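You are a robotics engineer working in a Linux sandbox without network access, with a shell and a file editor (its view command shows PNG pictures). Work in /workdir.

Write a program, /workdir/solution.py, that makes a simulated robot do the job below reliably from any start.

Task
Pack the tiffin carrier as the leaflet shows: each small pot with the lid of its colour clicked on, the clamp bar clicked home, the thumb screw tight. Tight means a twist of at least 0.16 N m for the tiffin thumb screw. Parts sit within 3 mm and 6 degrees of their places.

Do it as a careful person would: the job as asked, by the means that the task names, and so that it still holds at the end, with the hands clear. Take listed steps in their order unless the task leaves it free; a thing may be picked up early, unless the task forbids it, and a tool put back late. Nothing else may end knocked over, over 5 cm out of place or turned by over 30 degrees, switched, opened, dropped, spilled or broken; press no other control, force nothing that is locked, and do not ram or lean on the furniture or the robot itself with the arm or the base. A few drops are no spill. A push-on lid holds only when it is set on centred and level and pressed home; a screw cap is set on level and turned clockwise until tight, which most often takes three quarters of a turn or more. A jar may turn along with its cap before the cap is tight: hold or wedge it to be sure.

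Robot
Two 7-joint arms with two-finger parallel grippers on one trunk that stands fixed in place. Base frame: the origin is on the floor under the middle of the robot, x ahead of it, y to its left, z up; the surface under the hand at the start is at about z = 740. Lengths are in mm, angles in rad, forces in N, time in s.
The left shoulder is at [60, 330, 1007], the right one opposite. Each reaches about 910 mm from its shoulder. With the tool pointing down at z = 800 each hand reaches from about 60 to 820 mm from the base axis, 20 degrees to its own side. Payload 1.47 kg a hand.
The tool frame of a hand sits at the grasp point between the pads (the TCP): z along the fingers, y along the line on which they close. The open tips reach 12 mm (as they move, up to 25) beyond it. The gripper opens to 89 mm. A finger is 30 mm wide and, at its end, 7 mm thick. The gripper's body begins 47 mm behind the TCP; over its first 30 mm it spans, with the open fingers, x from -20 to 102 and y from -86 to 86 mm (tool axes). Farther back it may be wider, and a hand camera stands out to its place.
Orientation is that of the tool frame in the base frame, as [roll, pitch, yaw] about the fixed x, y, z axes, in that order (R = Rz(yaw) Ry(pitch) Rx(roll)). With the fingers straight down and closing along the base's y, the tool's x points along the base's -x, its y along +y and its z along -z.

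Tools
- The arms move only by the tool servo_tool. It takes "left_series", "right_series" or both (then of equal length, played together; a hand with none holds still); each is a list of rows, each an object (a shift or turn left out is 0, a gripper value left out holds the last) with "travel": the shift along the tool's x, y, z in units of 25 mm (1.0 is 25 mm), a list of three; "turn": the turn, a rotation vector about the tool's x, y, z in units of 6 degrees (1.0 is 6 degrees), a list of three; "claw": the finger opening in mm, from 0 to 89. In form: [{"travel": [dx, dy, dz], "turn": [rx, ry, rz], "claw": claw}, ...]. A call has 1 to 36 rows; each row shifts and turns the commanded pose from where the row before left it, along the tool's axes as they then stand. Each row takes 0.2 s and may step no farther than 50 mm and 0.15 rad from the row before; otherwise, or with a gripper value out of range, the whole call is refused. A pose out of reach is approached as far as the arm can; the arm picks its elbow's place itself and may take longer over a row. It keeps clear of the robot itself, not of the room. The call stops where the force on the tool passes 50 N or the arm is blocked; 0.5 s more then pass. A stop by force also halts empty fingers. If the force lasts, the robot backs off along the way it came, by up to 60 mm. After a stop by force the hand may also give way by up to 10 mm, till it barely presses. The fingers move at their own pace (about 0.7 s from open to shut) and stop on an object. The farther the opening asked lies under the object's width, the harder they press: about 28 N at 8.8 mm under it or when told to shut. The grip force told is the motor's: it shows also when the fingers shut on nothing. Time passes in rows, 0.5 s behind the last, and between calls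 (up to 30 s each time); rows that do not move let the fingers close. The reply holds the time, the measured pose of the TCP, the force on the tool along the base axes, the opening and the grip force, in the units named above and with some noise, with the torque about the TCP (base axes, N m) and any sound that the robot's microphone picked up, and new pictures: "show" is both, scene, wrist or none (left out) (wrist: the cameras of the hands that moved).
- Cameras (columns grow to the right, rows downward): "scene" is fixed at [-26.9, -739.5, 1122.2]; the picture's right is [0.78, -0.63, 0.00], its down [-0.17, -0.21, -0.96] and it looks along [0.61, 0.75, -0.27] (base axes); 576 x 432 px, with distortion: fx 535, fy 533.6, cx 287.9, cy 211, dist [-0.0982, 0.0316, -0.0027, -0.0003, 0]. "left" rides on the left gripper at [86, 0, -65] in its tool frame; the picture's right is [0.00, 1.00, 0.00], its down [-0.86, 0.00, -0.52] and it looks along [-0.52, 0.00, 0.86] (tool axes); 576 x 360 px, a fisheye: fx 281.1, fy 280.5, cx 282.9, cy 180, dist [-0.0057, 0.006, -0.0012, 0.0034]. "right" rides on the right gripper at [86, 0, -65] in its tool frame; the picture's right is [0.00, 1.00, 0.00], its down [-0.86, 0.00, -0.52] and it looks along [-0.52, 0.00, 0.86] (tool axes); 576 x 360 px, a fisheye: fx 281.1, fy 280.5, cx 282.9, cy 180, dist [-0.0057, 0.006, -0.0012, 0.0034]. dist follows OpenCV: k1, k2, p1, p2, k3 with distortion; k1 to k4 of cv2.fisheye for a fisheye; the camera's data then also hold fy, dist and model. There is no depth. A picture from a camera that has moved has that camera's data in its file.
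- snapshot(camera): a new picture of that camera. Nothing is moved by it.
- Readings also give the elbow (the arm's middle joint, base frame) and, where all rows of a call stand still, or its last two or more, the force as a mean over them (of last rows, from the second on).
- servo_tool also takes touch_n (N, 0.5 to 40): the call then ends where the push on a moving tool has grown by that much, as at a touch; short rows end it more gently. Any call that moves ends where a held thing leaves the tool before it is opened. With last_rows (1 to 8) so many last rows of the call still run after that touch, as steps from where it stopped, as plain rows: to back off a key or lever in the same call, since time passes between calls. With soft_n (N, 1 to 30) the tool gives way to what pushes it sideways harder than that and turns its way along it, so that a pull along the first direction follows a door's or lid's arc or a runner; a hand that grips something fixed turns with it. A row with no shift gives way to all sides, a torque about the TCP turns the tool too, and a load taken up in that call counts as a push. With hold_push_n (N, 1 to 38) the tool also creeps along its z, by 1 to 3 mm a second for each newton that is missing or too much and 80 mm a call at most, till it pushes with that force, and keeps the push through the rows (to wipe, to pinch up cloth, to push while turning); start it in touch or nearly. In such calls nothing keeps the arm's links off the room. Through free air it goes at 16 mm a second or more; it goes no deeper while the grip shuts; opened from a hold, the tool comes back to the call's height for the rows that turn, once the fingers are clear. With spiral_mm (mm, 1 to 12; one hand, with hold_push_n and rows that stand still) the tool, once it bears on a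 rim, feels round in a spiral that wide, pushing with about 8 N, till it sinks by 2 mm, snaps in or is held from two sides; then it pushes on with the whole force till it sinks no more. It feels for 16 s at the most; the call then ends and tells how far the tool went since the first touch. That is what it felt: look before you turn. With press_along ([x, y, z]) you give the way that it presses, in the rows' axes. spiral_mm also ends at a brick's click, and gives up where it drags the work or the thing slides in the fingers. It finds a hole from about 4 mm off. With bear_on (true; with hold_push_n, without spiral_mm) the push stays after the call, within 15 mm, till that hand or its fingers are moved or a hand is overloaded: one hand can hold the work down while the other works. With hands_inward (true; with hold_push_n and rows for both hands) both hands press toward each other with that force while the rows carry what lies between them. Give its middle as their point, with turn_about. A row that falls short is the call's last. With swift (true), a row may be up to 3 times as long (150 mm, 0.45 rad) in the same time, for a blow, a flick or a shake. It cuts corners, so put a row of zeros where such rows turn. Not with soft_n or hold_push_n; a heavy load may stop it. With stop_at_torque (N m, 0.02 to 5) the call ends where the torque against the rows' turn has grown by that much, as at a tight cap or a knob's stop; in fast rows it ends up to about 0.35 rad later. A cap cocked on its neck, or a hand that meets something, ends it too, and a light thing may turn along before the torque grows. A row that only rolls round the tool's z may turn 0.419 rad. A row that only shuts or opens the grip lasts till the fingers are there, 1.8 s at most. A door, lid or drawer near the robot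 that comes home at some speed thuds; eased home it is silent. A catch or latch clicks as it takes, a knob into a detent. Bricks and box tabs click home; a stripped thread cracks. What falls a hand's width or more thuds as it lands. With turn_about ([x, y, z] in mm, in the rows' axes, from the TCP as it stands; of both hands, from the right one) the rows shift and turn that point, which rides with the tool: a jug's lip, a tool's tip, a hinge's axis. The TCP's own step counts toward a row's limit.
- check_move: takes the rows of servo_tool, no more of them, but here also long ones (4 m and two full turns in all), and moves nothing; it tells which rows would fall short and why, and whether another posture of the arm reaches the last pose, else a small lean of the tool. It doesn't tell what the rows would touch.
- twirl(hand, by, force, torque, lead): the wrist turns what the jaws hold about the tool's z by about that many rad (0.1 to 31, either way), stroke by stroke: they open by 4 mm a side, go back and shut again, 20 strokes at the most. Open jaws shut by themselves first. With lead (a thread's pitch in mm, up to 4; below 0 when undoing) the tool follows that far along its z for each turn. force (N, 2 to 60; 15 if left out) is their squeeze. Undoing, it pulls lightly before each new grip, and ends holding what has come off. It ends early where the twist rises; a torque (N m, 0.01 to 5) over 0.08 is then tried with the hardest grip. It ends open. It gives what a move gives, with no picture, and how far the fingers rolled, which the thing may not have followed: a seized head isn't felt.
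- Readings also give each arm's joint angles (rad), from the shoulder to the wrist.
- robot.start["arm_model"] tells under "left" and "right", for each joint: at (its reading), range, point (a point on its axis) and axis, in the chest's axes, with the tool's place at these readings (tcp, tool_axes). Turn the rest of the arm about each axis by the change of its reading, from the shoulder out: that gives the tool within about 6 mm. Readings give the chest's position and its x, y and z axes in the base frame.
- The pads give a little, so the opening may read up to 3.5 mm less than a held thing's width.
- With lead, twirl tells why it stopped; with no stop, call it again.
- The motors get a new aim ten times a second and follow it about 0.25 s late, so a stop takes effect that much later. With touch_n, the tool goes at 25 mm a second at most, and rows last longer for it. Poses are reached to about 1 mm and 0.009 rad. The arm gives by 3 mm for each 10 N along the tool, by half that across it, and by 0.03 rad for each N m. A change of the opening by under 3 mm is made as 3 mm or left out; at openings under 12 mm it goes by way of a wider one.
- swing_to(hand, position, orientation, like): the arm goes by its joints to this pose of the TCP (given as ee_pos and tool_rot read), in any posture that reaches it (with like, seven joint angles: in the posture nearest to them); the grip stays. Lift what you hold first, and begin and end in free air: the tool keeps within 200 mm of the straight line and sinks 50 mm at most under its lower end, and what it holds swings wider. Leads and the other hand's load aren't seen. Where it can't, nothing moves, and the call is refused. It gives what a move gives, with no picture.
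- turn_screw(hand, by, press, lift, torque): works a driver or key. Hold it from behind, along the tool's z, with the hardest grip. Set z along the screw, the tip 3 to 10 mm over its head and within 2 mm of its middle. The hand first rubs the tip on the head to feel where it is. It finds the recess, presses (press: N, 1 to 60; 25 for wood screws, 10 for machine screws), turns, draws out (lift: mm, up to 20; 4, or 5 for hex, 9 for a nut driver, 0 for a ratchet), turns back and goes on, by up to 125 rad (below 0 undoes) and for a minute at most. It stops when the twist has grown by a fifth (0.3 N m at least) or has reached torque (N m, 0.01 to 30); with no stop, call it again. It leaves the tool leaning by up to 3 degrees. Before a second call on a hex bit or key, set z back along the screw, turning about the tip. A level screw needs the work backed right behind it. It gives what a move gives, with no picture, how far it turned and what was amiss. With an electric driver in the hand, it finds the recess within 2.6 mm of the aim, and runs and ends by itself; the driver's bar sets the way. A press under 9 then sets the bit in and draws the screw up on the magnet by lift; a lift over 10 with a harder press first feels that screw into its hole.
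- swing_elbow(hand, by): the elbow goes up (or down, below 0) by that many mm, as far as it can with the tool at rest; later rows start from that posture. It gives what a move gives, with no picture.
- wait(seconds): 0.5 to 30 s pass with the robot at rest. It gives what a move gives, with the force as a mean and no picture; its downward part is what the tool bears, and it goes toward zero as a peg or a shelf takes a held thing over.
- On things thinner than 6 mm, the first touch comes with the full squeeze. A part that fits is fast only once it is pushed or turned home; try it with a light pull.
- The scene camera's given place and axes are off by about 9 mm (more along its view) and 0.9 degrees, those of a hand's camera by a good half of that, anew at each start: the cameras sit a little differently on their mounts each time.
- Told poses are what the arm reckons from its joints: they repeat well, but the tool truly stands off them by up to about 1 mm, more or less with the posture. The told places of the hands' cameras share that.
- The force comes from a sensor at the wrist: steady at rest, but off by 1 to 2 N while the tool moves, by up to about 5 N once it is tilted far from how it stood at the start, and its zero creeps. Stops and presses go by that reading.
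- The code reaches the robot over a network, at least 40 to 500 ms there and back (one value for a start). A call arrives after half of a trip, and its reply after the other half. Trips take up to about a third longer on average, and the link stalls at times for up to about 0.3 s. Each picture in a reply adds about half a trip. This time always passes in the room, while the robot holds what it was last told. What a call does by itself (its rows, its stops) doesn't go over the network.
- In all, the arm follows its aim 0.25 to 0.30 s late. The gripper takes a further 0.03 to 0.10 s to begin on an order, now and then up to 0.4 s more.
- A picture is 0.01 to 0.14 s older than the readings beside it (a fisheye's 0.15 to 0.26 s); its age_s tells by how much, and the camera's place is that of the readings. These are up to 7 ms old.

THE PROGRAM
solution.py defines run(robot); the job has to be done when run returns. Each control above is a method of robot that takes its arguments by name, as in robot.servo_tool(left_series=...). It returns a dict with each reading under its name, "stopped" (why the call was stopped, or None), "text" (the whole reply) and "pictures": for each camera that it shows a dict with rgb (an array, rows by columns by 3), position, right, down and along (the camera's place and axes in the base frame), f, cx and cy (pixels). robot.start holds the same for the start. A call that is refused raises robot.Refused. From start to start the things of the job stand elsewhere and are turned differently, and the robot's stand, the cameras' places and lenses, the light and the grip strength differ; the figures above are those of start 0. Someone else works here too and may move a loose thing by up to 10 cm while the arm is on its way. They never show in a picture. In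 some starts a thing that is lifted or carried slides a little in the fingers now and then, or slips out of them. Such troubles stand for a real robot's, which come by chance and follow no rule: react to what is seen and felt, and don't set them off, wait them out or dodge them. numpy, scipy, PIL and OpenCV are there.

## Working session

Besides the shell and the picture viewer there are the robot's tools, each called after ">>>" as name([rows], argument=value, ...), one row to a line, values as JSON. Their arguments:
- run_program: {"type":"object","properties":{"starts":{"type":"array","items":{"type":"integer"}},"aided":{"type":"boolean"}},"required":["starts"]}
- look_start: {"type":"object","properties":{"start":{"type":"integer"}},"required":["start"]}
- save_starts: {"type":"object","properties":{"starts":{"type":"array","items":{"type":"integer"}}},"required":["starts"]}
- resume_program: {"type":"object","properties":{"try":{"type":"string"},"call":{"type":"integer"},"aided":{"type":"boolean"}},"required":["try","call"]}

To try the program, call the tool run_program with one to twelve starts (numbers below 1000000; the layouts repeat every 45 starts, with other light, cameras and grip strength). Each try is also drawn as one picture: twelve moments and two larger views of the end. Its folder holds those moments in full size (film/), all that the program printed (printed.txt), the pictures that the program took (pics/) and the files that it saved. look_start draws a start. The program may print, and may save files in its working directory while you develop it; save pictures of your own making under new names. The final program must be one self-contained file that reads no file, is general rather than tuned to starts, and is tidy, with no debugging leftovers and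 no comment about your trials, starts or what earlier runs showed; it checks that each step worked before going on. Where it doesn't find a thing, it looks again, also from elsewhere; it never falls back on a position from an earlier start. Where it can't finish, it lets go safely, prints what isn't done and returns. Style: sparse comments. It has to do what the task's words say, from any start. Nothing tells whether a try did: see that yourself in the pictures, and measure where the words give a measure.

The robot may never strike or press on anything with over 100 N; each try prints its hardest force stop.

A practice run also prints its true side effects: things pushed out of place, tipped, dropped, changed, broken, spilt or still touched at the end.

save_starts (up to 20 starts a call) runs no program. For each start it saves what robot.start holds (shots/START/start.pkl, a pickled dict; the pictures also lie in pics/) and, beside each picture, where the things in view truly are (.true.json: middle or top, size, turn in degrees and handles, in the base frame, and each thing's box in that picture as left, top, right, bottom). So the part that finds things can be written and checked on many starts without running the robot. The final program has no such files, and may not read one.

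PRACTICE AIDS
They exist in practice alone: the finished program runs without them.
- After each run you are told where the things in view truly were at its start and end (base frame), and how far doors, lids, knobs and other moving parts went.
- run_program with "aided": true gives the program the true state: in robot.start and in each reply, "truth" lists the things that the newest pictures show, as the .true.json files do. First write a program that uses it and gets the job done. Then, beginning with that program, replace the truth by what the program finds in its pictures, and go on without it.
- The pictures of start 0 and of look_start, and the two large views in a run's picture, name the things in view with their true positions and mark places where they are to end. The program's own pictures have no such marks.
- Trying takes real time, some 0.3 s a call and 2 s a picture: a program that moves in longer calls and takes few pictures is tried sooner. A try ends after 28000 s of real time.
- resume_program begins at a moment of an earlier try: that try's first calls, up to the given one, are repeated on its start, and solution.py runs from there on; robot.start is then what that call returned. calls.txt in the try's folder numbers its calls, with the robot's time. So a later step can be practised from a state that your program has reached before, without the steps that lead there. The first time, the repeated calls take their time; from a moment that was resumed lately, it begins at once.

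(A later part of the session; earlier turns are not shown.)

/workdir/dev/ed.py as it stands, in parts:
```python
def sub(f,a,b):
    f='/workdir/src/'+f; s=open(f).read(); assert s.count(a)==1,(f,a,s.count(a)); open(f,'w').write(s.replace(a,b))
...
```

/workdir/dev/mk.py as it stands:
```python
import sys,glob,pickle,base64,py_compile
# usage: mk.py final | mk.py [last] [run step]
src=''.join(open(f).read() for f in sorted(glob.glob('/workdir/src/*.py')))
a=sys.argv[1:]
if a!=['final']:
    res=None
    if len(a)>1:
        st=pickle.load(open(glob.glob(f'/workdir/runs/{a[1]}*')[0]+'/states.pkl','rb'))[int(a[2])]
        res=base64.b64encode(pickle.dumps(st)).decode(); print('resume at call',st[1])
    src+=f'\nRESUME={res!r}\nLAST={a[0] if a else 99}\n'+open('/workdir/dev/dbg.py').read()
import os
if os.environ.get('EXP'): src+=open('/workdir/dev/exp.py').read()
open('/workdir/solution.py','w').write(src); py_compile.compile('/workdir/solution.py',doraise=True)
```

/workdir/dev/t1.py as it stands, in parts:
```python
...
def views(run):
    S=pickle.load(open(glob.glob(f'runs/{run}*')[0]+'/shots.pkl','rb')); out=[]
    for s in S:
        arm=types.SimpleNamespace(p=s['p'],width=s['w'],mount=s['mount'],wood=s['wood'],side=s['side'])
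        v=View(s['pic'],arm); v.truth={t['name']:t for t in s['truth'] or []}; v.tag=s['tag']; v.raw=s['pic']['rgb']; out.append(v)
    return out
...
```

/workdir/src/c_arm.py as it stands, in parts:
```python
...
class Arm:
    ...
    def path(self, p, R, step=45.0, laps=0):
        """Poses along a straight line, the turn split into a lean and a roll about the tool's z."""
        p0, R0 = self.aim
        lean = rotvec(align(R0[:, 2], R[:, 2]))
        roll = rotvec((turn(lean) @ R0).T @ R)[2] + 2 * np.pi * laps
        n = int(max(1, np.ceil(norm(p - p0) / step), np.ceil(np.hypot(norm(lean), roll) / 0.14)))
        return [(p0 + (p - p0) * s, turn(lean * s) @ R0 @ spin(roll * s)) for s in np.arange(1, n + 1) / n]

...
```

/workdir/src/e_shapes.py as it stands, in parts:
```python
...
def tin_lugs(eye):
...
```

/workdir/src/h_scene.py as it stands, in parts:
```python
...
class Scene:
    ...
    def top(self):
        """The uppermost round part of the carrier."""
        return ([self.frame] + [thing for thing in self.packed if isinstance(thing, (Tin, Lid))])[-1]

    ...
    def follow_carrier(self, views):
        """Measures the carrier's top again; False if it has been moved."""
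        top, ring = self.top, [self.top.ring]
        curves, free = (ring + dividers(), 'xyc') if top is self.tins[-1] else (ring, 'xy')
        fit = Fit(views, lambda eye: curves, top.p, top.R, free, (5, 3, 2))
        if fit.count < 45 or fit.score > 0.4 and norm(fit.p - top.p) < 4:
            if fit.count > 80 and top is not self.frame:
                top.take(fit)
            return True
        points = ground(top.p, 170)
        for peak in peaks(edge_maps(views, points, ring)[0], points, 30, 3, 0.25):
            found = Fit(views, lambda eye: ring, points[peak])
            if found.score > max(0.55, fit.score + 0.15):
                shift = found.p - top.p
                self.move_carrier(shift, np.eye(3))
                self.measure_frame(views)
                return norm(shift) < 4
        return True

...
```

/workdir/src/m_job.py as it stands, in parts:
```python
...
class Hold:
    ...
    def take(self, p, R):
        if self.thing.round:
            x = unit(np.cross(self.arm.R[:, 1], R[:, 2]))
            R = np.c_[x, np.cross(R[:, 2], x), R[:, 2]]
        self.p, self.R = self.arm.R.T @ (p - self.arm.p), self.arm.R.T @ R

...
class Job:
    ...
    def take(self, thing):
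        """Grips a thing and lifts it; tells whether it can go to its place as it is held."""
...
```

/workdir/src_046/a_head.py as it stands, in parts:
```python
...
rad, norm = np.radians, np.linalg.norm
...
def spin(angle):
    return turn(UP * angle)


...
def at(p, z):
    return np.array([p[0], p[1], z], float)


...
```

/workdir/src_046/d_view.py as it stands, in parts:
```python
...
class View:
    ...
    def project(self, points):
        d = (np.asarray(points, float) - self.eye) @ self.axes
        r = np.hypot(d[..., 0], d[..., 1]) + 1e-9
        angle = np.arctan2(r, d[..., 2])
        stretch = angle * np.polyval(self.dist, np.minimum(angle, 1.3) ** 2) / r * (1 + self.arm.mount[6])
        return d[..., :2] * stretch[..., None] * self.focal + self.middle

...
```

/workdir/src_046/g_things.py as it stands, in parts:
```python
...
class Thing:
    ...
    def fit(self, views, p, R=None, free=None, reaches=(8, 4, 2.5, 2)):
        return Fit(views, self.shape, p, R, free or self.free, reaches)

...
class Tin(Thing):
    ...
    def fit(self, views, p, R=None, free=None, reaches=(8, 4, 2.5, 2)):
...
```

```bash
cd /workdir && python3 - <<'E'
import sys; sys.path.insert(0,'dev')
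from ed import *
sub('src/h_scene.py',"""            if fit.count > 80 and top is not self.frame:
                top.take(fit)
""","""            if fit.count > 80 and top is not self.frame:
                top.p, top.R = fit.p, fit.R if fit.count > 250 else top.R
""")
E
grep -n "fit.count > 250" src/h_scene.py; awk 'length>120{print FILENAME": "FNR": "length}' src/*.py; python3 dev/mk.py; cat dev/ed.py
```

```text
def sub(f,a,b):
    f='/workdir/src/'+f; s=open(f).read(); assert s.count(a)==1,(f,a,s.count(a)); open(f,'w').write(s.replace(a,b))
def span(f,a,b,new):
    f='/workdir/src/'+f; s=open(f).read(); i=s.index(a); j=s.index(b,i+1) if b else len(s); open(f,'w').write(s[:i]+new+s[j:])Traceback (most recent call last):
  File "<stdin>", line 3, in <module>
  File "/workdir/dev/ed.py", line 2, in sub
    f='/workdir/src/'+f; s=open(f).read(); assert s.count(a)==1,(f,a,s.count(a)); open(f,'w').write(s.replace(a,b))
                           ~~~~^^^
FileNotFoundError: [Errno 2] No such file or directory: '/workdir/src/src/h_scene.py'
```

```bash
cd /workdir && python3 - <<'E'
import sys; sys.path.insert(0,'dev')
from ed import *
sub('h_scene.py',"""            if fit.count > 80 and top is not self.frame:
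                top.take(fit)
""","""            if fit.count > 80 and top is not self.frame:
                top.p, top.R = fit.p, fit.R if fit.count > 250 else top.R
""")
E
grep -n "fit.count > 250" src/h_scene.py; awk 'length>120{print FILENAME": "FNR": "length}' src/*.py; python3 dev/mk.py
```

```text
215:                top.p, top.R = fit.p, fit.R if fit.count > 250 else top.R
```

>>> run_program(starts=[22,24,65,67,69,70], aided=true)

```text
start 22: the program ran to its end; ended at 1206 s after 574 calls; force stops 0; side effects: none; picture: runs/049_start22/film.png
truly, at the start (base frame, mm): rice tin middle [573.0, 381.0, 774.0], turned -179.0 degrees; dal tin middle [610.0, 586.0, 774.0], turned 75.0 degrees; egg curry tin middle [447.0, 525.0, 774.0], turned -5.0 degrees; divided tin middle [420.0, 365.0, 774.0], turned -90.0 degrees; chutney pot middle [460.0, -54.0, 764.0], turned 166.0 degrees; laddoo middle [364.0, -14.0, 768.0], turned -2.0 degrees; pickle pot middle [371.0, 140.0, 764.0], turned -178.0 degrees; laddoo middle [345.0, -138.0, 768.0], turned -162.0 degrees; tiffin lid middle [585.0, 10.0, 765.0], turned -90.0 degrees; chutney pot lid middle [393.0, 216.0, 758.0], turned 136.0 degrees; pickle pot lid middle [354.0, -226.0, 758.0], turned 76.0 degrees; tiffin clamp bar middle [585.0, -155.0, 770.0], turned -90.0 degrees; tiffin thumb screw middle [409.0, 54.0, 767.0], turned -170.0 degrees; tiffin frame middle [550.0, 190.0, 856.0], turned -90.0 degrees; tiffin parts board middle [500.0, 190.0, 757.0], turned -90.0 degrees
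truly, at the end (base frame, mm): rice tin middle [549.0, 190.0, 780.0], turned -90.0 degrees; dal tin middle [549.0, 190.0, 820.0], turned 90.0 degrees; egg curry tin middle [549.0, 190.0, 860.0], turned -90.0 degrees; divided tin middle [549.0, 189.0, 900.0], turned -89.0 degrees; tiffin lid middle [549.0, 190.0, 931.0], turned -60.0 degrees; tiffin clamp bar middle [549.0, 190.0, 957.0], turned 90.0 degrees; tiffin thumb screw middle [549.0, 190.0, 964.0], turned 100.0 degrees; tiffin frame middle [549.0, 190.0, 856.0], turned -90.0 degrees; tiffin parts board middle [500.0, 190.0, 757.0], turned -90.0 degrees
  !! TROUBLE 334 stopped in row 7 (left hand): the held thing left the tool; the commanded pose is now the measured o
Trouble: stopped in row 7 (left hand): the held thing left the tool; the commanded pose is now the measured one
  !! set_aside
  !! set_aside
  !! hunt thumb screw
steps done 17 calls 574 shots 121 1612s

start 24: the program ran to its end; ended at 1141 s after 500 calls; force stops 0; side effects: none; picture: runs/049_start24/film.png
truly, at the start (base frame, mm): rice tin middle [593.0, 221.0, 774.0], turned 12.0 degrees; dal tin middle [562.0, 402.0, 774.0], turned -157.0 degrees; egg curry tin middle [343.0, 390.0, 774.0], turned -3.0 degrees; divided tin middle [396.0, 207.0, 774.0], turned 86.0 degrees; chutney pot middle [344.0, 79.0, 764.0], turned -9.0 degrees; laddoo middle [454.0, -82.0, 768.0], turned 108.0 degrees; pickle pot middle [294.0, -370.0, 764.0], turned -132.0 degrees; laddoo middle [331.0, -17.0, 768.0], turned -37.0 degrees; tiffin lid middle [622.0, -140.0, 764.0], turned -5.0 degrees; chutney pot lid middle [401.0, 30.0, 758.0], turned -21.0 degrees; pickle pot lid middle [395.0, -47.0, 758.0], turned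 -70.0 degrees; tiffin clamp bar middle [535.0, -305.0, 770.0], turned -90.0 degrees; tiffin thumb screw middle [329.0, -112.0, 767.0], turned 143.0 degrees; tiffin frame middle [500.0, 40.0, 856.0], turned -90.0 degrees; tiffin parts board middle [450.0, 40.0, 757.0], turned -90.0 degrees
truly, at the end (base frame, mm): rice tin middle [497.0, 40.0, 780.0], turned 89.0 degrees; dal tin middle [497.0, 40.0, 820.0], turned -91.0 degrees; egg curry tin middle [497.0, 40.0, 860.0], turned -90.0 degrees; divided tin middle [497.0, 41.0, 900.0], turned 90.0 degrees; chutney pot middle [530.0, 41.0, 895.0], turned -141.0 degrees; pickle pot middle [463.0, 41.0, 895.0], turned -131.0 degrees; laddoo middle [497.0, 76.0, 899.0], turned 14.0 degrees; tiffin lid middle [497.0, 40.0, 931.0], turned -155.0 degrees; tiffin clamp bar middle [498.0, 40.0, 957.0], turned -90.0 degrees; tiffin thumb screw middle [498.0, 40.0, 964.0], turned -78.0 degrees
  !! TROUBLE 185 the chutney pot is not seen in the hand
Trouble: the chutney pot is not seen in the hand
  !! set_aside
  !! set_aside
steps done 17 calls 500 shots 103 1582s

start 65: the program ran to its end; ended at 1144 s after 545 calls; force stops 0; side effects: none; picture: runs/049_start65/film.png
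truly, at the start (base frame, mm): rice tin middle [601.0, 303.0, 774.0], turned -9.0 degrees; dal tin middle [621.0, 483.0, 774.0], turned -109.0 degrees; egg curry tin middle [423.0, 548.0, 774.0], turned 7.0 degrees; divided tin middle [413.0, 351.0, 774.0], turned -177.0 degrees; chutney pot middle [433.0, -134.0, 764.0], turned 129.0 degrees; laddoo middle [363.0, -261.0, 768.0], turned 152.0 degrees; pickle pot middle [399.0, 208.0, 764.0], turned -32.0 degrees; laddoo middle [438.0, 106.0, 768.0], turned -24.0 degrees; tiffin lid middle [585.0, -40.0, 765.0], turned -90.0 degrees; chutney pot lid middle [524.0, -201.0, 758.0], turned 75.0 degrees; pickle pot lid middle [361.0, 47.0, 758.0], turned -73.0 degrees; tiffin clamp bar middle [585.0, -205.0, 770.0], turned -90.0 degrees; tiffin thumb screw middle [397.0, -38.0, 767.0], turned 82.0 degrees; tiffin frame middle [550.0, 140.0, 856.0], turned -90.0 degrees; tiffin parts board middle [500.0, 140.0, 757.0], turned -90.0 degrees
truly, at the end (base frame, mm): rice tin middle [547.0, 140.0, 780.0], turned 88.0 degrees; dal tin middle [547.0, 140.0, 820.0], turned -91.0 degrees; egg curry tin middle [547.0, 139.0, 860.0], turned -92.0 degrees; divided tin middle [547.0, 139.0, 900.0], turned 89.0 degrees; tiffin lid middle [547.0, 139.0, 931.0], turned -60.0 degrees; tiffin clamp bar middle [548.0, 140.0, 957.0], turned 89.0 degrees; tiffin thumb screw middle [548.0, 140.0, 964.0], turned 118.0 degrees
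  !! set_aside
  !! set_aside
  !! TROUBLE 341 stopped in row 4 (left hand): the held thing left the tool; the commanded pose is now the measured o
Trouble: stopped in row 4 (left hand): the held thing left the tool; the commanded pose is now the measured one
  !! set_aside
  !! set_aside
steps done 17 calls 545 shots 112 1580s

start 67: the program ran to its end; ended at 1191 s after 498 calls; force stops 0; side effects: none; picture: runs/049_start67/film.png
truly, at the start (base frame, mm): rice tin middle [573.0, 381.0, 774.0], turned -179.0 degrees; dal tin middle [610.0, 586.0, 774.0], turned 75.0 degrees; egg curry tin middle [447.0, 525.0, 774.0], turned -5.0 degrees; divided tin middle [420.0, 365.0, 774.0], turned -90.0 degrees; chutney pot middle [460.0, -54.0, 764.0], turned 166.0 degrees; laddoo middle [364.0, -14.0, 768.0], turned -2.0 degrees; pickle pot middle [371.0, 140.0, 764.0], turned -178.0 degrees; laddoo middle [345.0, -138.0, 768.0], turned -162.0 degrees; tiffin lid middle [585.0, 10.0, 765.0], turned -90.0 degrees; chutney pot lid middle [393.0, 216.0, 758.0], turned 136.0 degrees; pickle pot lid middle [354.0, -226.0, 758.0], turned 76.0 degrees; tiffin clamp bar middle [585.0, -155.0, 770.0], turned -90.0 degrees; tiffin thumb screw middle [409.0, 54.0, 767.0], turned -170.0 degrees; tiffin frame middle [550.0, 190.0, 856.0], turned -90.0 degrees; tiffin parts board middle [500.0, 190.0, 757.0], turned -90.0 degrees; tiffin leaflet middle [787.0, 150.0, 873.0], turned -92.0 degrees
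truly, at the end (base frame, mm): rice tin middle [551.0, 191.0, 780.0], turned -91.0 degrees; dal tin middle [550.0, 191.0, 820.0], turned -112.0 degrees; egg curry tin middle [550.0, 190.0, 860.0], turned 89.0 degrees; divided tin middle [551.0, 190.0, 900.0], turned -91.0 degrees; tiffin lid middle [551.0, 190.0, 931.0], turned -60.0 degrees; tiffin clamp bar middle [550.0, 191.0, 957.0], turned 88.0 degrees; tiffin thumb screw middle [550.0, 191.0, 964.0], turned 105.0 degrees; tiffin frame middle [550.0, 191.0, 856.0], turned -92.0 degrees; tiffin parts board middle [500.0, 190.0, 757.0], turned -90.0 degrees
  !! set_aside
steps done 17 calls 498 shots 110 1578s

start 69: the program ran to its end; ended at 1162 s after 499 calls; force stops 0; side effects: none; picture: runs/049_start69/film.png
truly, at the start (base frame, mm): rice tin middle [593.0, 221.0, 774.0], turned 12.0 degrees; dal tin middle [562.0, 402.0, 774.0], turned -157.0 degrees; egg curry tin middle [343.0, 390.0, 774.0], turned -3.0 degrees; divided tin middle [396.0, 207.0, 774.0], turned 86.0 degrees; chutney pot middle [344.0, 79.0, 764.0], turned -9.0 degrees; laddoo middle [454.0, -82.0, 768.0], turned 108.0 degrees; pickle pot middle [294.0, -370.0, 764.0], turned -132.0 degrees; laddoo middle [331.0, -17.0, 768.0], turned -37.0 degrees; tiffin lid middle [622.0, -140.0, 764.0], turned -5.0 degrees; chutney pot lid middle [401.0, 30.0, 758.0], turned -21.0 degrees; pickle pot lid middle [395.0, -47.0, 758.0], turned -70.0 degrees; tiffin clamp bar middle [535.0, -305.0, 770.0], turned -90.0 degrees; tiffin thumb screw middle [329.0, -112.0, 767.0], turned 143.0 degrees; tiffin frame middle [500.0, 40.0, 856.0], turned -90.0 degrees; tiffin parts board middle [450.0, 40.0, 757.0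], turned -90.0 degrees; tiffin leaflet middle [843.0, 90.0, 873.0], turned -85.0 degrees
truly, at the end (base frame, mm): rice tin middle [498.0, 41.0, 780.0], turned 90.0 degrees; dal tin middle [498.0, 40.0, 820.0], turned -90.0 degrees; egg curry tin middle [498.0, 41.0, 860.0], turned -89.0 degrees; divided tin middle [498.0, 40.0, 900.0], turned 90.0 degrees; chutney pot middle [531.0, 40.0, 895.0], turned -59.0 degrees; laddoo middle [498.0, 74.0, 899.0], turned 177.0 degrees; pickle pot middle [464.0, 40.0, 895.0], turned -130.0 degrees; laddoo middle [498.0, 7.0, 899.0], turned 14.0 degrees; tiffin lid middle [499.0, 41.0, 931.0], turned -155.0 degrees; pickle pot lid middle [464.0, 40.0, 904.0], turned -59.0 degrees; tiffin clamp bar middle [499.0, 41.0, 957.0], turned -90.0 degrees; tiffin thumb screw middle [499.0, 41.0, 964.0], turned -88.0 degrees
  !! TROUBLE 57 stopped in row 4 (left hand): the held thing left the tool; the commanded pose is now the measured o
Trouble: stopped in row 4 (left hand): the held thing left the tool; the commanded pose is now the measured one
  !! set_aside
steps done 17 calls 499 shots 106 1621s

start 70: the program ran to its end; ended at 1103 s after 460 calls; force stops 0; side effects: none; picture: runs/049_start70/film.png
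truly, at the start (base frame, mm): rice tin middle [547.0, 274.0, 774.0], turned -1.0 degrees; dal tin middle [515.0, 496.0, 774.0], turned -113.0 degrees; egg curry tin middle [335.0, 472.0, 774.0], turned 178.0 degrees; divided tin middle [392.0, 250.0, 774.0], turned 89.0 degrees; chutney pot middle [315.0, 112.0, 764.0], turned 30.0 degrees; laddoo middle [376.0, -315.0, 768.0], turned -51.0 degrees; pickle pot middle [410.0, -243.0, 764.0], turned 75.0 degrees; laddoo middle [305.0, 8.0, 768.0], turned 129.0 degrees; tiffin lid middle [556.0, -64.0, 765.0], turned -13.0 degrees; chutney pot lid middle [285.0, -180.0, 758.0], turned 52.0 degrees; pickle pot lid middle [245.0, -268.0, 758.0], turned -74.0 degrees; tiffin clamp bar middle [485.0, -255.0, 770.0], turned -90.0 degrees; tiffin thumb screw middle [321.0, -119.0, 767.0], turned 105.0 degrees; tiffin frame middle [450.0, 90.0, 856.0], turned -90.0 degrees; tiffin parts board middle [400.0, 90.0, 757.0], turned -90.0 degrees; tiffin leaflet middle [786.0, 93.0, 873.0], turned -82.0 degrees
truly, at the end (base frame, mm): rice tin middle [453.0, 90.0, 780.0], turned 89.0 degrees; dal tin middle [453.0, 90.0, 820.0], turned -91.0 degrees; egg curry tin middle [452.0, 89.0, 860.0], turned 89.0 degrees; divided tin middle [452.0, 90.0, 900.0], turned 89.0 degrees; laddoo middle [453.0, 57.0, 899.0], turned 59.0 degrees; pickle pot middle [418.0, 90.0, 895.0], turned 54.0 degrees; laddoo middle [452.0, 124.0, 899.0], turned -141.0 degrees; tiffin lid middle [452.0, 90.0, 932.0], turned -63.0 degrees; chutney pot lid middle [485.0, 89.0, 904.0], turned 21.0 degrees; pickle pot lid middle [418.0, 90.0, 904.0], turned -145.0 degrees; tiffin clamp bar middle [452.0, 91.0, 957.0], turned -91.0 degrees; tiffin thumb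 screw middle [452.0, 91.0, 964.0], turned -72.0 degrees
steps done 17 calls 460 shots 104 1441s
```

```bash
cd /workdir && grep -n "STEP 1 \|STEP 2 \|STEP 3 \|STEP 4 " runs/049_start67/log.txt; awk '/^STEP 2 /,/^STEP 4 /' runs/049_start67/log.txt | cut -c1-230
```

```text
100:STEP 1 the rice tin in the frame
148:STEP 2 the dal tin in the frame
215:STEP 3 the egg curry tin in the frame
262:STEP 4 the divided tin in the frame
STEP 2 the dal tin in the frame
     grasp dal tin [555.8 601.2 805.6] yaw -105 lean 0 True 5.7 room 35.5
  c72 l servo n10  p [ 555.9  601.1 1009.9] yaw -105 lean 0 F [ 0.4 -0.1  0.3] T-0.01 w 19.8 0.0 q7 0.7 E199,367,1266  
  c73 l servo n1 {'show': 'wrist'} p [ 556.3  601.2 1008.6] yaw -105 lean 0 F [ 0.3  0.1 -0.1] T0.00 w 19.8 0.0 q7 0.7 E199,366,1267  
  shot 24
    take dal tin [610.1 586.4 752. ] err [0.1 0.4 0.5] dyaw -0.3 tilt 0/0 sc 1.00 n 192
     grasp dal tin [555.9 601.2 805.6] yaw -105 lean 0 True 5.7 room 35.5
  c74 l servo n3  p [556.5 600.4 898.7] yaw -106 lean 0 F [ 0.2 -0.2 -0.4] T0.02 w 19.8 0.0 q7 0.7 E219,368,1255  
  c75 l servo n1 {'show': 'wrist'} p [556.5 600.7 899.3] yaw -105 lean 0 F [ 0.3  0.  -0.1] T0.01 w 19.8 0.1 q7 0.7 E218,368,1255  
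  shot 25
    take dal tin [610.  586.4 752. ] err [0.  0.4 0.5] dyaw -0.2 tilt 0/0 sc 1.00 n 355
     grasp dal tin [555.8 601.1 805.6] yaw -105 lean 0 True 5.7 room 35.5
  c76 l servo n2  p [555.6 601.2 844.5] yaw -105 lean 0 F [0.4 0.  0. ] T0.01 w 19.8 0.0 q7 0.6 E237,371,1243  
  c77 l servo n1 {'show': 'wrist'} p [555.2 601.2 844.6] yaw -105 lean 0 F [ 0.3 -0.1  0.1] T0.01 w 19.8 0.1 q7 0.6 E236,370,1243  
  shot 26
    NOT THERE dal tin [610.  586.4 752. ] err [23.  66.4  0.5] dyaw -1.2 tilt 0/0
    take dal tin [586.7 520.1 752. ] err [-0.3  0.1  0.5] dyaw 18.7 tilt 0/0 sc 0.94 n 101
    search ['dal tin'] missing []
     grasp dal tin [642.8 524.7 805.6] yaw -85 lean 0 True 5.7 room 35.5
  c78 l servo n6  p [ 554.7  601.7 1010.7] yaw -105 lean 0 F [ 0.3  0.  -0.1] T0.00 w 19.8 0.0 q7 0.7 E196,367,1269  
  c79 l servo n3  p [ 643.1  525.1 1011.4] yaw -85 lean 0 F [-0.1  0.2  0.3] T0.01 w 19.8 0.2 q7 1.2 E253,354,1233  
  c80 l servo n1 {'show': 'wrist'} p [ 642.9  525.1 1010.9] yaw -85 lean 0 F [ 0.1 -0.1 -0.1] T0.00 w 19.8 0.1 q7 1.2 E252,353,1232  
  shot 27
    take dal tin [586.9 520.4 752. ] err [-0.1  0.4  0.5] dyaw 18.0 tilt 0/0 sc 0.85 n 192
     grasp dal tin [642.9 524.3 805.6] yaw -86 lean 0 True 5.7 room 35.5
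  c81 l servo n3  p [642.8 524.8 901.6] yaw -86 lean 0 F [0.1 0.1 0.4] T0.00 w 19.8 0.1 q7 1.2 E263,348,1224  
  c82 l servo n1 {'show': 'wrist'} p [642.7 524.6 900.5] yaw -86 lean 0 F [0.2 0.1 0.1] T0.01 w 19.8 0.1 q7 1.2 E263,348,1224  
  shot 28
    take dal tin [586.9 520.3 752. ] err [-0.1  0.3  0.5] dyaw 18.2 tilt 0/0 sc 0.85 n 358
     grasp dal tin [643.  524.5 805.6] yaw -86 lean 0 True 5.7 room 35.5
  c83 l servo n2  p [643.1 524.  843.7] yaw -86 lean 0 F [ 0.3 -0.1  0.8] T-0.01 w 19.8 0.1 q7 1.1 E277,349,1210  
  c84 l servo n1 {'show': 'wrist'} p [643.  524.  843.3] yaw -86 lean 0 F [0.2 0.  0. ] T0.00 w 19.8 0.0 q7 1.1 E277,349,1210  
  shot 29
    take dal tin [586.8 520.2 752. ] err [-0.2  0.2  0.5] dyaw 18.6 tilt 0/0 sc 0.82 n 310
     grasp dal tin [642.9 524.7 805.6] yaw -85 lean 0 True 5.7 room 35.5
  c85 l servo n3 {'touch_n': 8} p [642.6 524.6 828.9] yaw -85 lean 0 F [-0.5  0.2 -0.4] T0.01 w 19.8 0.1 q7 1.1 E281,350,1205  
  c86 l servo n8 {'touch_n': 5} p [642.8 524.6 804.8] yaw -85 lean 0 F [ 0.3  0.1 -0.2] T0.00 w 19.8 0.0 q7 1.1 E288,351,1197  
  c87 l servo n1  p [642.8 524.7 805.2] yaw -85 lean 0 F [ 0.1  0.1 -0.1] T0.01 w 19.8 0.0 q7 1.1 E288,351,1197  
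  c88 l servo n1  p [642.9 524.6 805.1] yaw -85 lean 0 F [ 0.6  0.  -0.1] T0.03 w 5.8 27.8 q7 1.1 E288,351,1197  
  c89 l servo n4  p [642.9 524.9 830. ] yaw -85 lean 0 F [ 0.  -0.2 -2.6] T0.00 w 5.8 27.2 q7 1.1 E280,350,1205  
  c90 l servo n8  p [ 642.4  525.5 1042.8] yaw -85 lean 0 F [ 0.2  0.  -2.9] T0.00 w 5.8 27.2 q7 1.2 E254,359,1230  
  c91 l servo n24  p [ 493.9  192.  1042.3] yaw 89 lean 0 F [ 0.3  0.1 -2.8] T0.01 w 5.8 27.0 q7 -1.3 E86,320,1303  
  c92 l servo n1 {'show': 'wrist'} p [ 494.1  192.3 1042.4] yaw 89 lean 0 F [ 0.3  0.1 -2.5] T0.02 w 5.8 27.5 q7 -1.3 E87,321,1303  
  shot 30
      fit zabc 8 sc 0.52 n 119 dp [-0.2 -0.9  2.2] dr [ 1.4 -0.4 -0.6]
      fit zabc 22 sc 0.53 n 119 dp [-0.2 -0.9  2.2] dr [ 1.5 -0.3 -0.8]
      fit zabc 5 sc 0.55 n 119 dp [0.  0.  1.5] dr [ 0.8 -0.4 -1.1]
    hold dal tin [  0.1 -56.1  54.7] ax [0.3 0.7] [550.3 191.8 987.8] err [-0.   1.5 -0.7] dyaw 20.3 tilt 1/1
    carrier True rice tin [551.9 191.4 758.3] err [-0.1  0.4  0.8] dyaw -0.5 tilt 0/0
  c93 l servo n8 {'touch_n': 4.5} p [ 495.9  193.5 1020. ] yaw 88 lean 1 F [ 0.2 -0.2 -2.4] T-0.01 w 5.8 26.8 q7 -1.3 E92,320,1303  
  c94 l servo n13 {'touch_n': 3.5} p [ 495.9  193.7 1008.1] yaw 88 lean 1 F [ 0.3  0.  -2.6] T0.00 w 5.8 27.1 q7 -1.3 E93,319,1302  
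  c95 l servo n36 {'touch_n': 4.5} p [494.4 193.  900.3] yaw 88 lean 1 F [ 0.3 -0.1 -2.4] T0.01 w 5.8 27.6 q7 -1.3 E122,311,1298  
  c96 l servo n13 {'touch_n': 4.5} p [494.4 193.  861.7] yaw 88 lean 1 F [ 0.3  0.  -2.6] T0.01 w 5.8 26.7 q7 -1.3 E139,304,1293  
  c97 l servo n22 {'touch_n': 3} p [495.7 193.4 851.3] yaw 88 lean 0 F [ 0.6  0.1 -1.5] T0.00 w 5.8 26.9 q7 -1.3 E144,302,1290 stopped in row 19 (left hand): the force on the tool changed by as much as was asked; the  
    lower True want [551.1 191.  798.3] got [551.4 191.4 796.2]
  c98 l servo n1  p [495.8 193.3 851.5] yaw 88 lean 1 F [ 0.3  0.  -0.1] T0.01 w 16.0 0.1 q7 -1.3 E145,303,1291  
  c99 l servo n14  p [ 496.4  192.8 1009.1] yaw 88 lean 1 F [ 0.2  0.2 -0.4] T0.03 w 16.0 0.0 q7 -1.3 E95,318,1302  
  c100 l servo n4  p [ 530.9  225.  1009.1] yaw 120 lean 0 F [ 0.6 -0.1 -0.3] T0.02 w 70.1 0.1 q7 -0.8 E118,317,1299  
  c101 l servo n1 {'show': 'wrist'} p [ 530.8  224.6 1009.5] yaw 120 lean 0 F [ 0.3  0.  -0.2] T0.01 w 70.1 0.2 q7 -0.8 E117,317,1299  
  shot 31
  c102 l servo n8  p [ 510.6  189.7 1009.2] yaw -180 lean 0 F [ 0.  -0.1  0. ] T0.00 w 70.1 0.1 q7 0.3 E104,316,1301  
  c103 l servo n1 {'show': 'wrist'} p [ 510.8  190.  1009.2] yaw -180 lean 0 F [ 0.1 -0.1 -0.3] T0.01 w 70.1 0.1 q7 0.3 E104,316,1301  
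  shot 32
    take dal tin [551.5 190.7 798.3] err [0.5 0.7 0.8] dyaw 18.4 tilt 0/0 sc 0.84 n 380
    take frame [550.6 190.6 752. ] err [-0.4  0.6  0. ] dyaw -0.4 tilt 0/0 sc 0.80 n 800
    nested True (array([551.3, 190.8, 797.6]), array([ 0.2, -0.1]), np.float32(0.84)) [551.5 190.7 798.3] err [0.5 0.7 0.8] dyaw 18.4 tilt 0/0
DONE 2 call 103 93s [551.5 190.7 798.3] err [0.5 0.7 0.8] dyaw 18.4 tilt 0/0
STEP 3 the egg curry tin in the frame
     grasp egg curry tin [451.7 581.3 805.6] yaw 175 lean 0 True 5.7 room 35.5
  c104 l servo n9  p [ 452.2  581.3 1010.4] yaw 175 lean 0 F [ 0.3  0.2 -0.2] T0.01 w 19.5 0.1 q7 -0.6 E93,356,1302  
  c105 l servo n1 {'show': 'wrist'} p [ 451.9  581.1 1009.9] yaw 175 lean 0 F [ 0.1 -0.1 -0.2] T0.02 w 19.5 0.1 q7 -0.6 E91,357,1302  
  shot 33
    take egg curry tin [447.  525.6 752. ] err [0.  0.6 0.5] dyaw 0.4 tilt 0/0 sc 1.00 n 192
     grasp egg curry tin [451.6 581.6 805.6] yaw 175 lean 0 True 5.7 room 35.5
  c106 l servo n3  p [451.3 581.4 900.6] yaw 175 lean 0 F [0.1 0.  0. ] T0.01 w 19.5 0.0 q7 -0.7 E125,360,1296  
  c107 l servo n1 {'show': 'wrist'} p [451.2 581.2 900.8] yaw 175 lean 0 F [ 0.1 -0.1 -0.2] T0.01 w 19.5 0.2 q7 -0.7 E124,361,1296  
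  shot 34
    take egg curry tin [446.9 525.5 752. ] err [-0.1  0.5  0.5] dyaw 0.4 tilt 0/0 sc 1.00 n 359
     grasp egg curry tin [451.4 581.5 805.6] yaw 175 lean 0 True 5.7 room 35.5
  c108 l servo n2  p [451.  581.1 843.4] yaw 175 lean 0 F [ 0.3  0.  -0.2] T0.03 w 19.5 0.1 q7 -0.7 E154,365,1287  
  c109 l servo n1 {'show': 'wrist'} p [451.1 581.2 843.5] yaw 175 lean 0 F [ 0.   0.  -0.1] T0.04 w 19.5 0.1 q7 -0.7 E154,365,1287  
  shot 35
    take egg curry tin [446.6 525.4 752. ] err [-0.4  0.4  0.5] dyaw 0.4 tilt 0/0 sc 1.00 n 307
     grasp egg curry tin [451.2 581.4 805.6] yaw 175 lean 0 True 5.7 room 35.5
  c110 l servo n3 {'touch_n': 8} p [451.5 581.2 829.6] yaw 175 lean 0 F [ 0.1  0.  -0.1] T0.02 w 19.5 0.0 q7 -0.7 E162,366,1284  
  c111 l servo n9 {'touch_n': 5} p [451.3 581.  805.2] yaw 175 lean 0 F [0.2 0.  0.1] T0.02 w 19.5 0.0 q7 -0.8 E179,369,1277  
  c112 l servo n1  p [451.2 581.1 805.1] yaw 175 lean 0 F [-0.2  0.2  0.3] T-0.02 w 5.8 27.8 q7 -0.8 E178,370,1276  
  c113 l servo n4  p [451.9 581.1 830.3] yaw 175 lean 0 F [ 0.1 -0.1 -2.7] T0.01 w 5.8 27.3 q7 -0.7 E162,367,1284  
  c114 l servo n8  p [ 451.6  581.7 1042.2] yaw 175 lean 0 F [ 0.3  0.2 -3. ] T0.00 w 5.8 27.4 q7 -0.6 E88,356,1301  
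  c115 l servo n14  p [ 495.3  192.1 1042.9] yaw -90 lean 0 F [ 0.6  0.5 -2.6] T0.02 w 5.8 27.0 q7 1.9 E87,316,1303  
  c116 l servo n1 {'show': 'wrist'} p [ 495.   191.9 1042.6] yaw -91 lean 0 F [ 0.4  0.  -2.7] T0.00 w 5.8 27.6 q7 1.9 E87,316,1303  
  shot 36
      fit zabc 8 sc 0.79 n 113 dp [0.5 0.9 1.1] dr [-1.5  0.8 -1.2]
      fit zabc 22 sc 0.79 n 113 dp [0.5 0.9 1.1] dr [-1.5  0.8 -1.2]
      fit zabc 5 sc 0.86 n 112 dp [-0.  -0.   0.6] dr [-1.   0.3 -0.6]
    hold egg curry tin [-0.3 56.3 53.6] ax [-0. -1.] [551.3 191.2 988.9] err [-0.1  0.2  0.4] dyaw 1.0 tilt 1/1
    carrier True dal tin [551.5 190.7 798.3] err [0.5 0.7 0.8] dyaw 18.4 tilt 0/0
  c117 l servo n8 {'touch_n': 4.5} p [ 495.3  192.7 1018.6] yaw -91 lean 1 F [ 0.3  0.  -2.8] T0.02 w 5.8 27.2 q7 1.8 E92,316,1303  
  c118 l servo n12 {'touch_n': 3.5} p [ 495.5  192.6 1006.6] yaw -91 lean 1 F [ 0.2  0.1 -2.7] T0.02 w 5.8 27.6 q7 1.8 E93,316,1301  
  c119 l servo n35 {'touch_n': 4.5} p [496.6 192.5 901.2] yaw -91 lean 1 F [ 0.3  0.1 -3. ] T0.01 w 5.8 26.9 q7 1.9 E124,312,1297  
  c120 l servo n23 {'touch_n': 3} p [496.4 192.2 892.4] yaw -91 lean 1 F [-0.1 -0.2 -1.7] T0.02 w 5.8 27.4 q7 1.9 E128,312,1295 stopped in row 16 (left hand): the force on the tool changed by as much as was asked; the  
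    lower True want [551.1 190.6 838.3] got [552.  191.1 838. ]
  c121 l servo n1  p [496.4 192.2 892.5] yaw -91 lean 1 F [ 0.1  0.  -0.1] T0.01 w 16.0 0.0 q7 1.9 E128,312,1295  
  c122 l servo n10  p [ 497.8  192.4 1010.9] yaw -91 lean 1 F [ 0.1  0.  -0.2] T0.01 w 16.0 0.0 q7 1.8 E95,316,1301  
  c123 l servo n19  p [ 530.4  225.5 1010.2] yaw 120 lean 0 F [ 0.1  0.  -0.2] T0.01 w 70.1 0.1 q7 -0.8 E117,317,1298  
  c124 l servo n1 {'show': 'wrist'} p [ 530.3  225.4 1010.1] yaw 120 lean 0 F [ 0.1 -0.1 -0.1] T0.01 w 70.1 0.0 q7 -0.8 E117,317,1298  
  shot 37
  c125 l servo n8  p [ 510.5  190.4 1010.1] yaw -180 lean 0 F [ 0.  -0.1  0. ] T0.02 w 70.1 0.1 q7 0.3 E105,315,1301  
  c126 l servo n1 {'show': 'wrist'} p [ 510.7  190.6 1010.4] yaw -180 lean 0 F [ 0.2  0.  -0.1] T0.02 w 70.1 0.1 q7 0.3 E105,315,1301  
  shot 38
    take egg curry tin [552.  191.6 838.3] err [0.  0.6 0.8] dyaw -0.1 tilt 0/0 sc 0.88 n 376
    take frame [550.8 190.9 752. ] err [-0.2 -0.1  0. ] dyaw 0.1 tilt 0/0 sc 0.68 n 584
    nested True (array([551.9, 191.7, 837.9]), array([ 0.1, -0.1]), np.float32(0.88)) [552.  191.6 838.3] err [0.  0.6 0.8] dyaw -0.1 tilt 0/0
DONE 3 call 126 73s [552.  191.6 838.3] err [0.  0.6 0.8] dyaw -0.1 tilt 0/0
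STEP 4 the divided tin in the frame
```

```bash
cd /workdir && python3 dev/lp.py 049 | cut -c1-200
```

```text
049_start22 324 l yaw  91 hp [ 0.4  0.3 36.6] w 32.4 hand  34.2, 0.6 got  34.5, 0.4 dz  2.3 - F [ 0.2 -0.2  0.2] | seen  35.7, 0.2 true  36.0, 0.7 False
049_start22 376 l yaw  91 hp [-0.3  0.1 36.7] w 32.4 hand  32.8, 0.1 got  32.6, 0.0 dz  1.9 - F [0. 0. 0.] | seen  34.1,-0.3 true  34.0,-0.6 True
049_start22 400 l yaw  91 hp [-0.5 -0.1 37.1] w 32.4 hand  33.7,-0.0 got  34.1, 0.2 dz  0.8 - F [-0.1 -0.1  0.2] | seen  34.0,-0.6 true  34.0,-0.4 True
049_start24 338 r yaw -89 hp [ 0.2 -0.1 36.9] w 32.8 hand  33.2, 0.4 got  33.1, 0.3 dz  1.3 - F [-0.5 -0.2 -0.6] | seen  32.0, 0.1 true  32.0, 0.3 True
049_start24 359 r yaw -89 hp [-0.7 -0.2 37.4] w 32.0 hand  33.9,-0.0 got  33.2, 0.2 dz  1.7 - F [-0.4  0.  -0.7] | seen  34.8,-0.2 true  35.0,-0.6 True
049_start65 302 l yaw  89 hp [ 0.1  0.3 36.9] w 32.5 hand  32.9, 1.4 got  33.0, 1.1 dz  1.5 - F [ 0.1  0.5 -0.4] | seen  33.7, 1.5 true  34.0, 1.6 True
049_start65 378 l yaw  89 hp [-0.7  0.3 37.1] w 32.5 hand  32.6, 0.4 got  33.3, 0.9 dz  1.9 - F [ 0.2  0.  -0.4] | seen  32.3, 1.0 true  31.0, 0.6 True
049_start67 293 l yaw  89 hp [-0.4  0.2 37.1] w 32.3 hand  33.6,-0.3 got  33.3,-0.6 dz  1.9 - F [ 0.  -0.1 -0.2] | seen  34.9, 0.2 true  35.0,-0.1 True
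049_start67 314 l yaw  89 hp [-0.1  0.2 37.4] w 32.3 hand  33.2, 0.5 got  33.3, 0.8 dz  2.5 - F [ 0.1 -0.1  0. ] | seen  33.3, 0.1 true  33.0,-0.3 True
049_start69 358 r yaw -90 hp [ 0.1  0.4 37.4] w 32.0 hand  33.1, 0.1 got  33.0, 0.4 dz  1.7 - F [-0.1 -0.2 -0.7] | seen  33.3, 0.1 true  34.0, 0.0 True
049_start69 379 r yaw -90 hp [-0.1  0.  36.8] w 32.8 hand  33.4, 0.9 got  33.3, 1.0 dz  2.1 - F [ 0.2 -0.1 -0.4] | seen  32.8, 0.2 true  33.0, 1.0 True
049_start70 314 r yaw -91 hp [ 0.2  0.1 36.9] w 33.3 hand  32.8, 1.0 got  32.5, 1.1 dz  1.6 - F [ 0.6  0.4 -0.9] | seen  32.3, 1.4 true  32.0, 1.5 True
049_start70 335 r yaw -91 hp [ 0.4  0.  37.2] w 32.5 hand  33.5, 0.5 got  33.9, 0.3 dz  2.2 - F [ 0.5  0.7 -0.2] | seen  34.2, 0.8 true  34.0, 0.3 True
13 [33.31637207 33.64314731 33.61423811] [0.54277134 1.0782471  1.33431461] 0.8985763641285165 0.45134810871710446
```

```bash
cd /workdir && cat dev/t1.py; ls dev; cat dev/pp.py
```

```text
import sys; sys.path.insert(0,'dev')
from off import *
import types
def views(run):
    S=pickle.load(open(glob.glob(f'runs/{run}*')[0]+'/shots.pkl','rb')); out=[]
    for s in S:
        arm=types.SimpleNamespace(p=s['p'],width=s['w'],mount=s['mount'],wood=s['wood'],side=s['side'])
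        v=View(s['pic'],arm); v.truth={t['name']:t for t in s['truth'] or []}; v.tag=s['tag']; v.raw=s['pic']['rgb']; out.append(v)
    return out
if __name__=='__main__':
  for run,tag,name,z in (('020','c70','rice tin',758.3),('020','c96','dal tin',798.3),('020','c121','egg curry tin',838.3),('025',-1,'dal tin',798.3)):
    V=views(run); v=V[-1] if tag==-1 else [v for v in V if v.tag==tag][0]
    t=v.truth[name]
    f=Fit([v],tin_shape,[447,90,z],spin(rad(-91)),'xyzabc',(6,3,2,2))
    print(name,t['centre'],t['tilt'],'fit',(f.p+f.R[:,2]*22).round(1),np.degrees(f.R[:2,2]).round(1),round(f.score,2),f.count)
a.png
b.png
base.py
bias.py
c.png
cal_0.pkl
cal_10.pkl
cal_12.pkl
cal_13.pkl
cal_14.pkl
cal_15.pkl
cal_18.pkl
cal_19.pkl
cal_2.pkl
cal_3.pkl
cal_4.pkl
cal_6.pkl
cal_7.pkl
cal_8.pkl
col1.py
d.png
dbg.py
det1.py
det2.py
det3.py
det4.py
det5.py
det6.py
divided.pkl
dv0.py
dv1.py
dv2.py
ed.py
elb.py
ev.sh
exp.py
exp_old.py
fy.py
geo1.py
geo2.py
geo3.py
geo4.py
geo5.py
inner.py
kin.py
leaf.py
leaf2.py
lg.py
lg.sh
lp.py
mk.py
mk.sh
mount1.pkl
mv.py
off.py
pick.py
plot.py
pp.py
reach.py
sheet.py
sheet0.png
sheet1.png
show.py
sum.py
t1.py
t10.py
t11.py
t12.py
t13.py
t2.py
t3.py
t4.py
t5.py
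t6.py
t7.py
t8.py
t9.py
tab.py
tab2.py
tab3.py
tr.py
u1.py
u2.py
u3.py
u4.py
u5.py
v1.py
w1.py
w2.py
y1.py
"""pp.py RUN cols scale n,n,..|a-b : crops of the program's own pictures around the carrier -> dev/a.png"""
import sys,glob,json,cv2,numpy as np
run=glob.glob('runs/'+sys.argv[1]+'*')[0]; cols=int(sys.argv[2]); k=float(sys.argv[3])
fs=sorted(glob.glob(run+'/pics/*.png')); num=lambda f:int(f.split('/')[-1][:3])
if '-' in sys.argv[4]: a,b=map(int,sys.argv[4].split('-')); fs=[f for f in fs if a<=num(f)<=b]
else: fs=[f for f in fs if num(f) in map(int,sys.argv[4].split(','))]
ims=[]
for f in fs:
    im=cv2.imread(f)[20:300,148:428]; im=np.clip((im/255.)**0.75*255,0,255).astype(np.uint8)
    im=cv2.resize(im,None,fx=k,fy=k,interpolation=cv2.INTER_CUBIC); cv2.putText(im,f.split('/')[-1][:5],(4,16),0,0.55,(0,255,255),2); ims.append(im)
while len(ims)%cols: ims.append(ims[0]*0)
cv2.imwrite('dev/a.png',np.vstack([np.hstack(ims[i:i+cols]) for i in range(0,len(ims),cols)])); print([num(f) for f in fs])
```

```bash
cd /workdir && cat dev/off.py; cat > dev/ty0.py <<'E'
import sys; sys.path.insert(0,'dev')
from t1 import *
V=views('049_start67')
ims=[]
for k in (26,27,28,29,31,32):
    v=V[k]; im=np.ascontiguousarray(v.raw[...,::-1]).copy()
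    t=v.truth['dal tin']; p=at(t['centre'],t['centre'][2]-22); R=spin(rad(t['yaw']))
    for c in tin_lugs(R.T@(v.eye-p)):
        for q in v.project(p+c[0]@R.T)[::3]: cv2.circle(im,tuple(q.astype(int).tolist()),1,(0,0,255),-1)
    ims.append(im)
cv2.imwrite('dev/a.png',np.vstack([np.hstack(ims[i:i+2]) for i in (0,2,4)]))
E
timeout 200 python3 dev/ty0.py
```

```text
import pickle,sys,types,glob,time
for f in sorted(glob.glob('src/*.py')):
    if f<'src/m': exec(open(f).read())
sys.path.insert(0,'dev'); from show import sheet
np.set_printoptions(precision=2,suppress=True,linewidth=200)
RUNS={int(p.split('start')[1]):p for p in glob.glob('runs/018_*')+glob.glob('runs/019_*')}
class FakeArm:
    def __init__(s,side): s.mount=np.zeros(7); s.wood=WOOD; s.side=side
def load(path):
    arms={s:FakeArm(s) for s in('left','right')}
    S=pickle.load(open(path+'/shots.pkl','rb')); V=[]; T={}
    for s in S:
        a=arms[s['side']]; a.p=s['p']; a.width=s['w']
        v=View(s['pic'],a); v.raw=s['pic']['rgb']; v.tag=s['tag']; v.truth=s.get('truth'); V.append(v)
        for t in s.get('truth') or []: T[(t['name'],tuple(t['centre']))]=t
    return V,list(T.values()),arms
def overlay(v,shape,R,p,k=3,marks=None,box=None):
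    cs=shape(R.T@(v.eye-p)); uv=np.vstack([v.project(p+c[0]@R.T) for c in cs])
    im=cv2.resize(v.raw,None,fx=k,fy=k,interpolation=cv2.INTER_CUBIC)
    for u in uv: cv2.circle(im,tuple(((u+.5)*k-.5).round().astype(int).tolist()),1,(0,255,255),-1)
    if box:
        c=((uv.min(0)+uv.max(0))/2*k).astype(int); im=np.pad(im,((box,box),(box,box),(0,0))); c=np.clip(c,0,[576*k,360*k])+box
        im=im[c[1]-box//2:c[1]+box//2,c[0]-box//2:c[0]+box//2]
    return im[::-1,::-1].copy()
```

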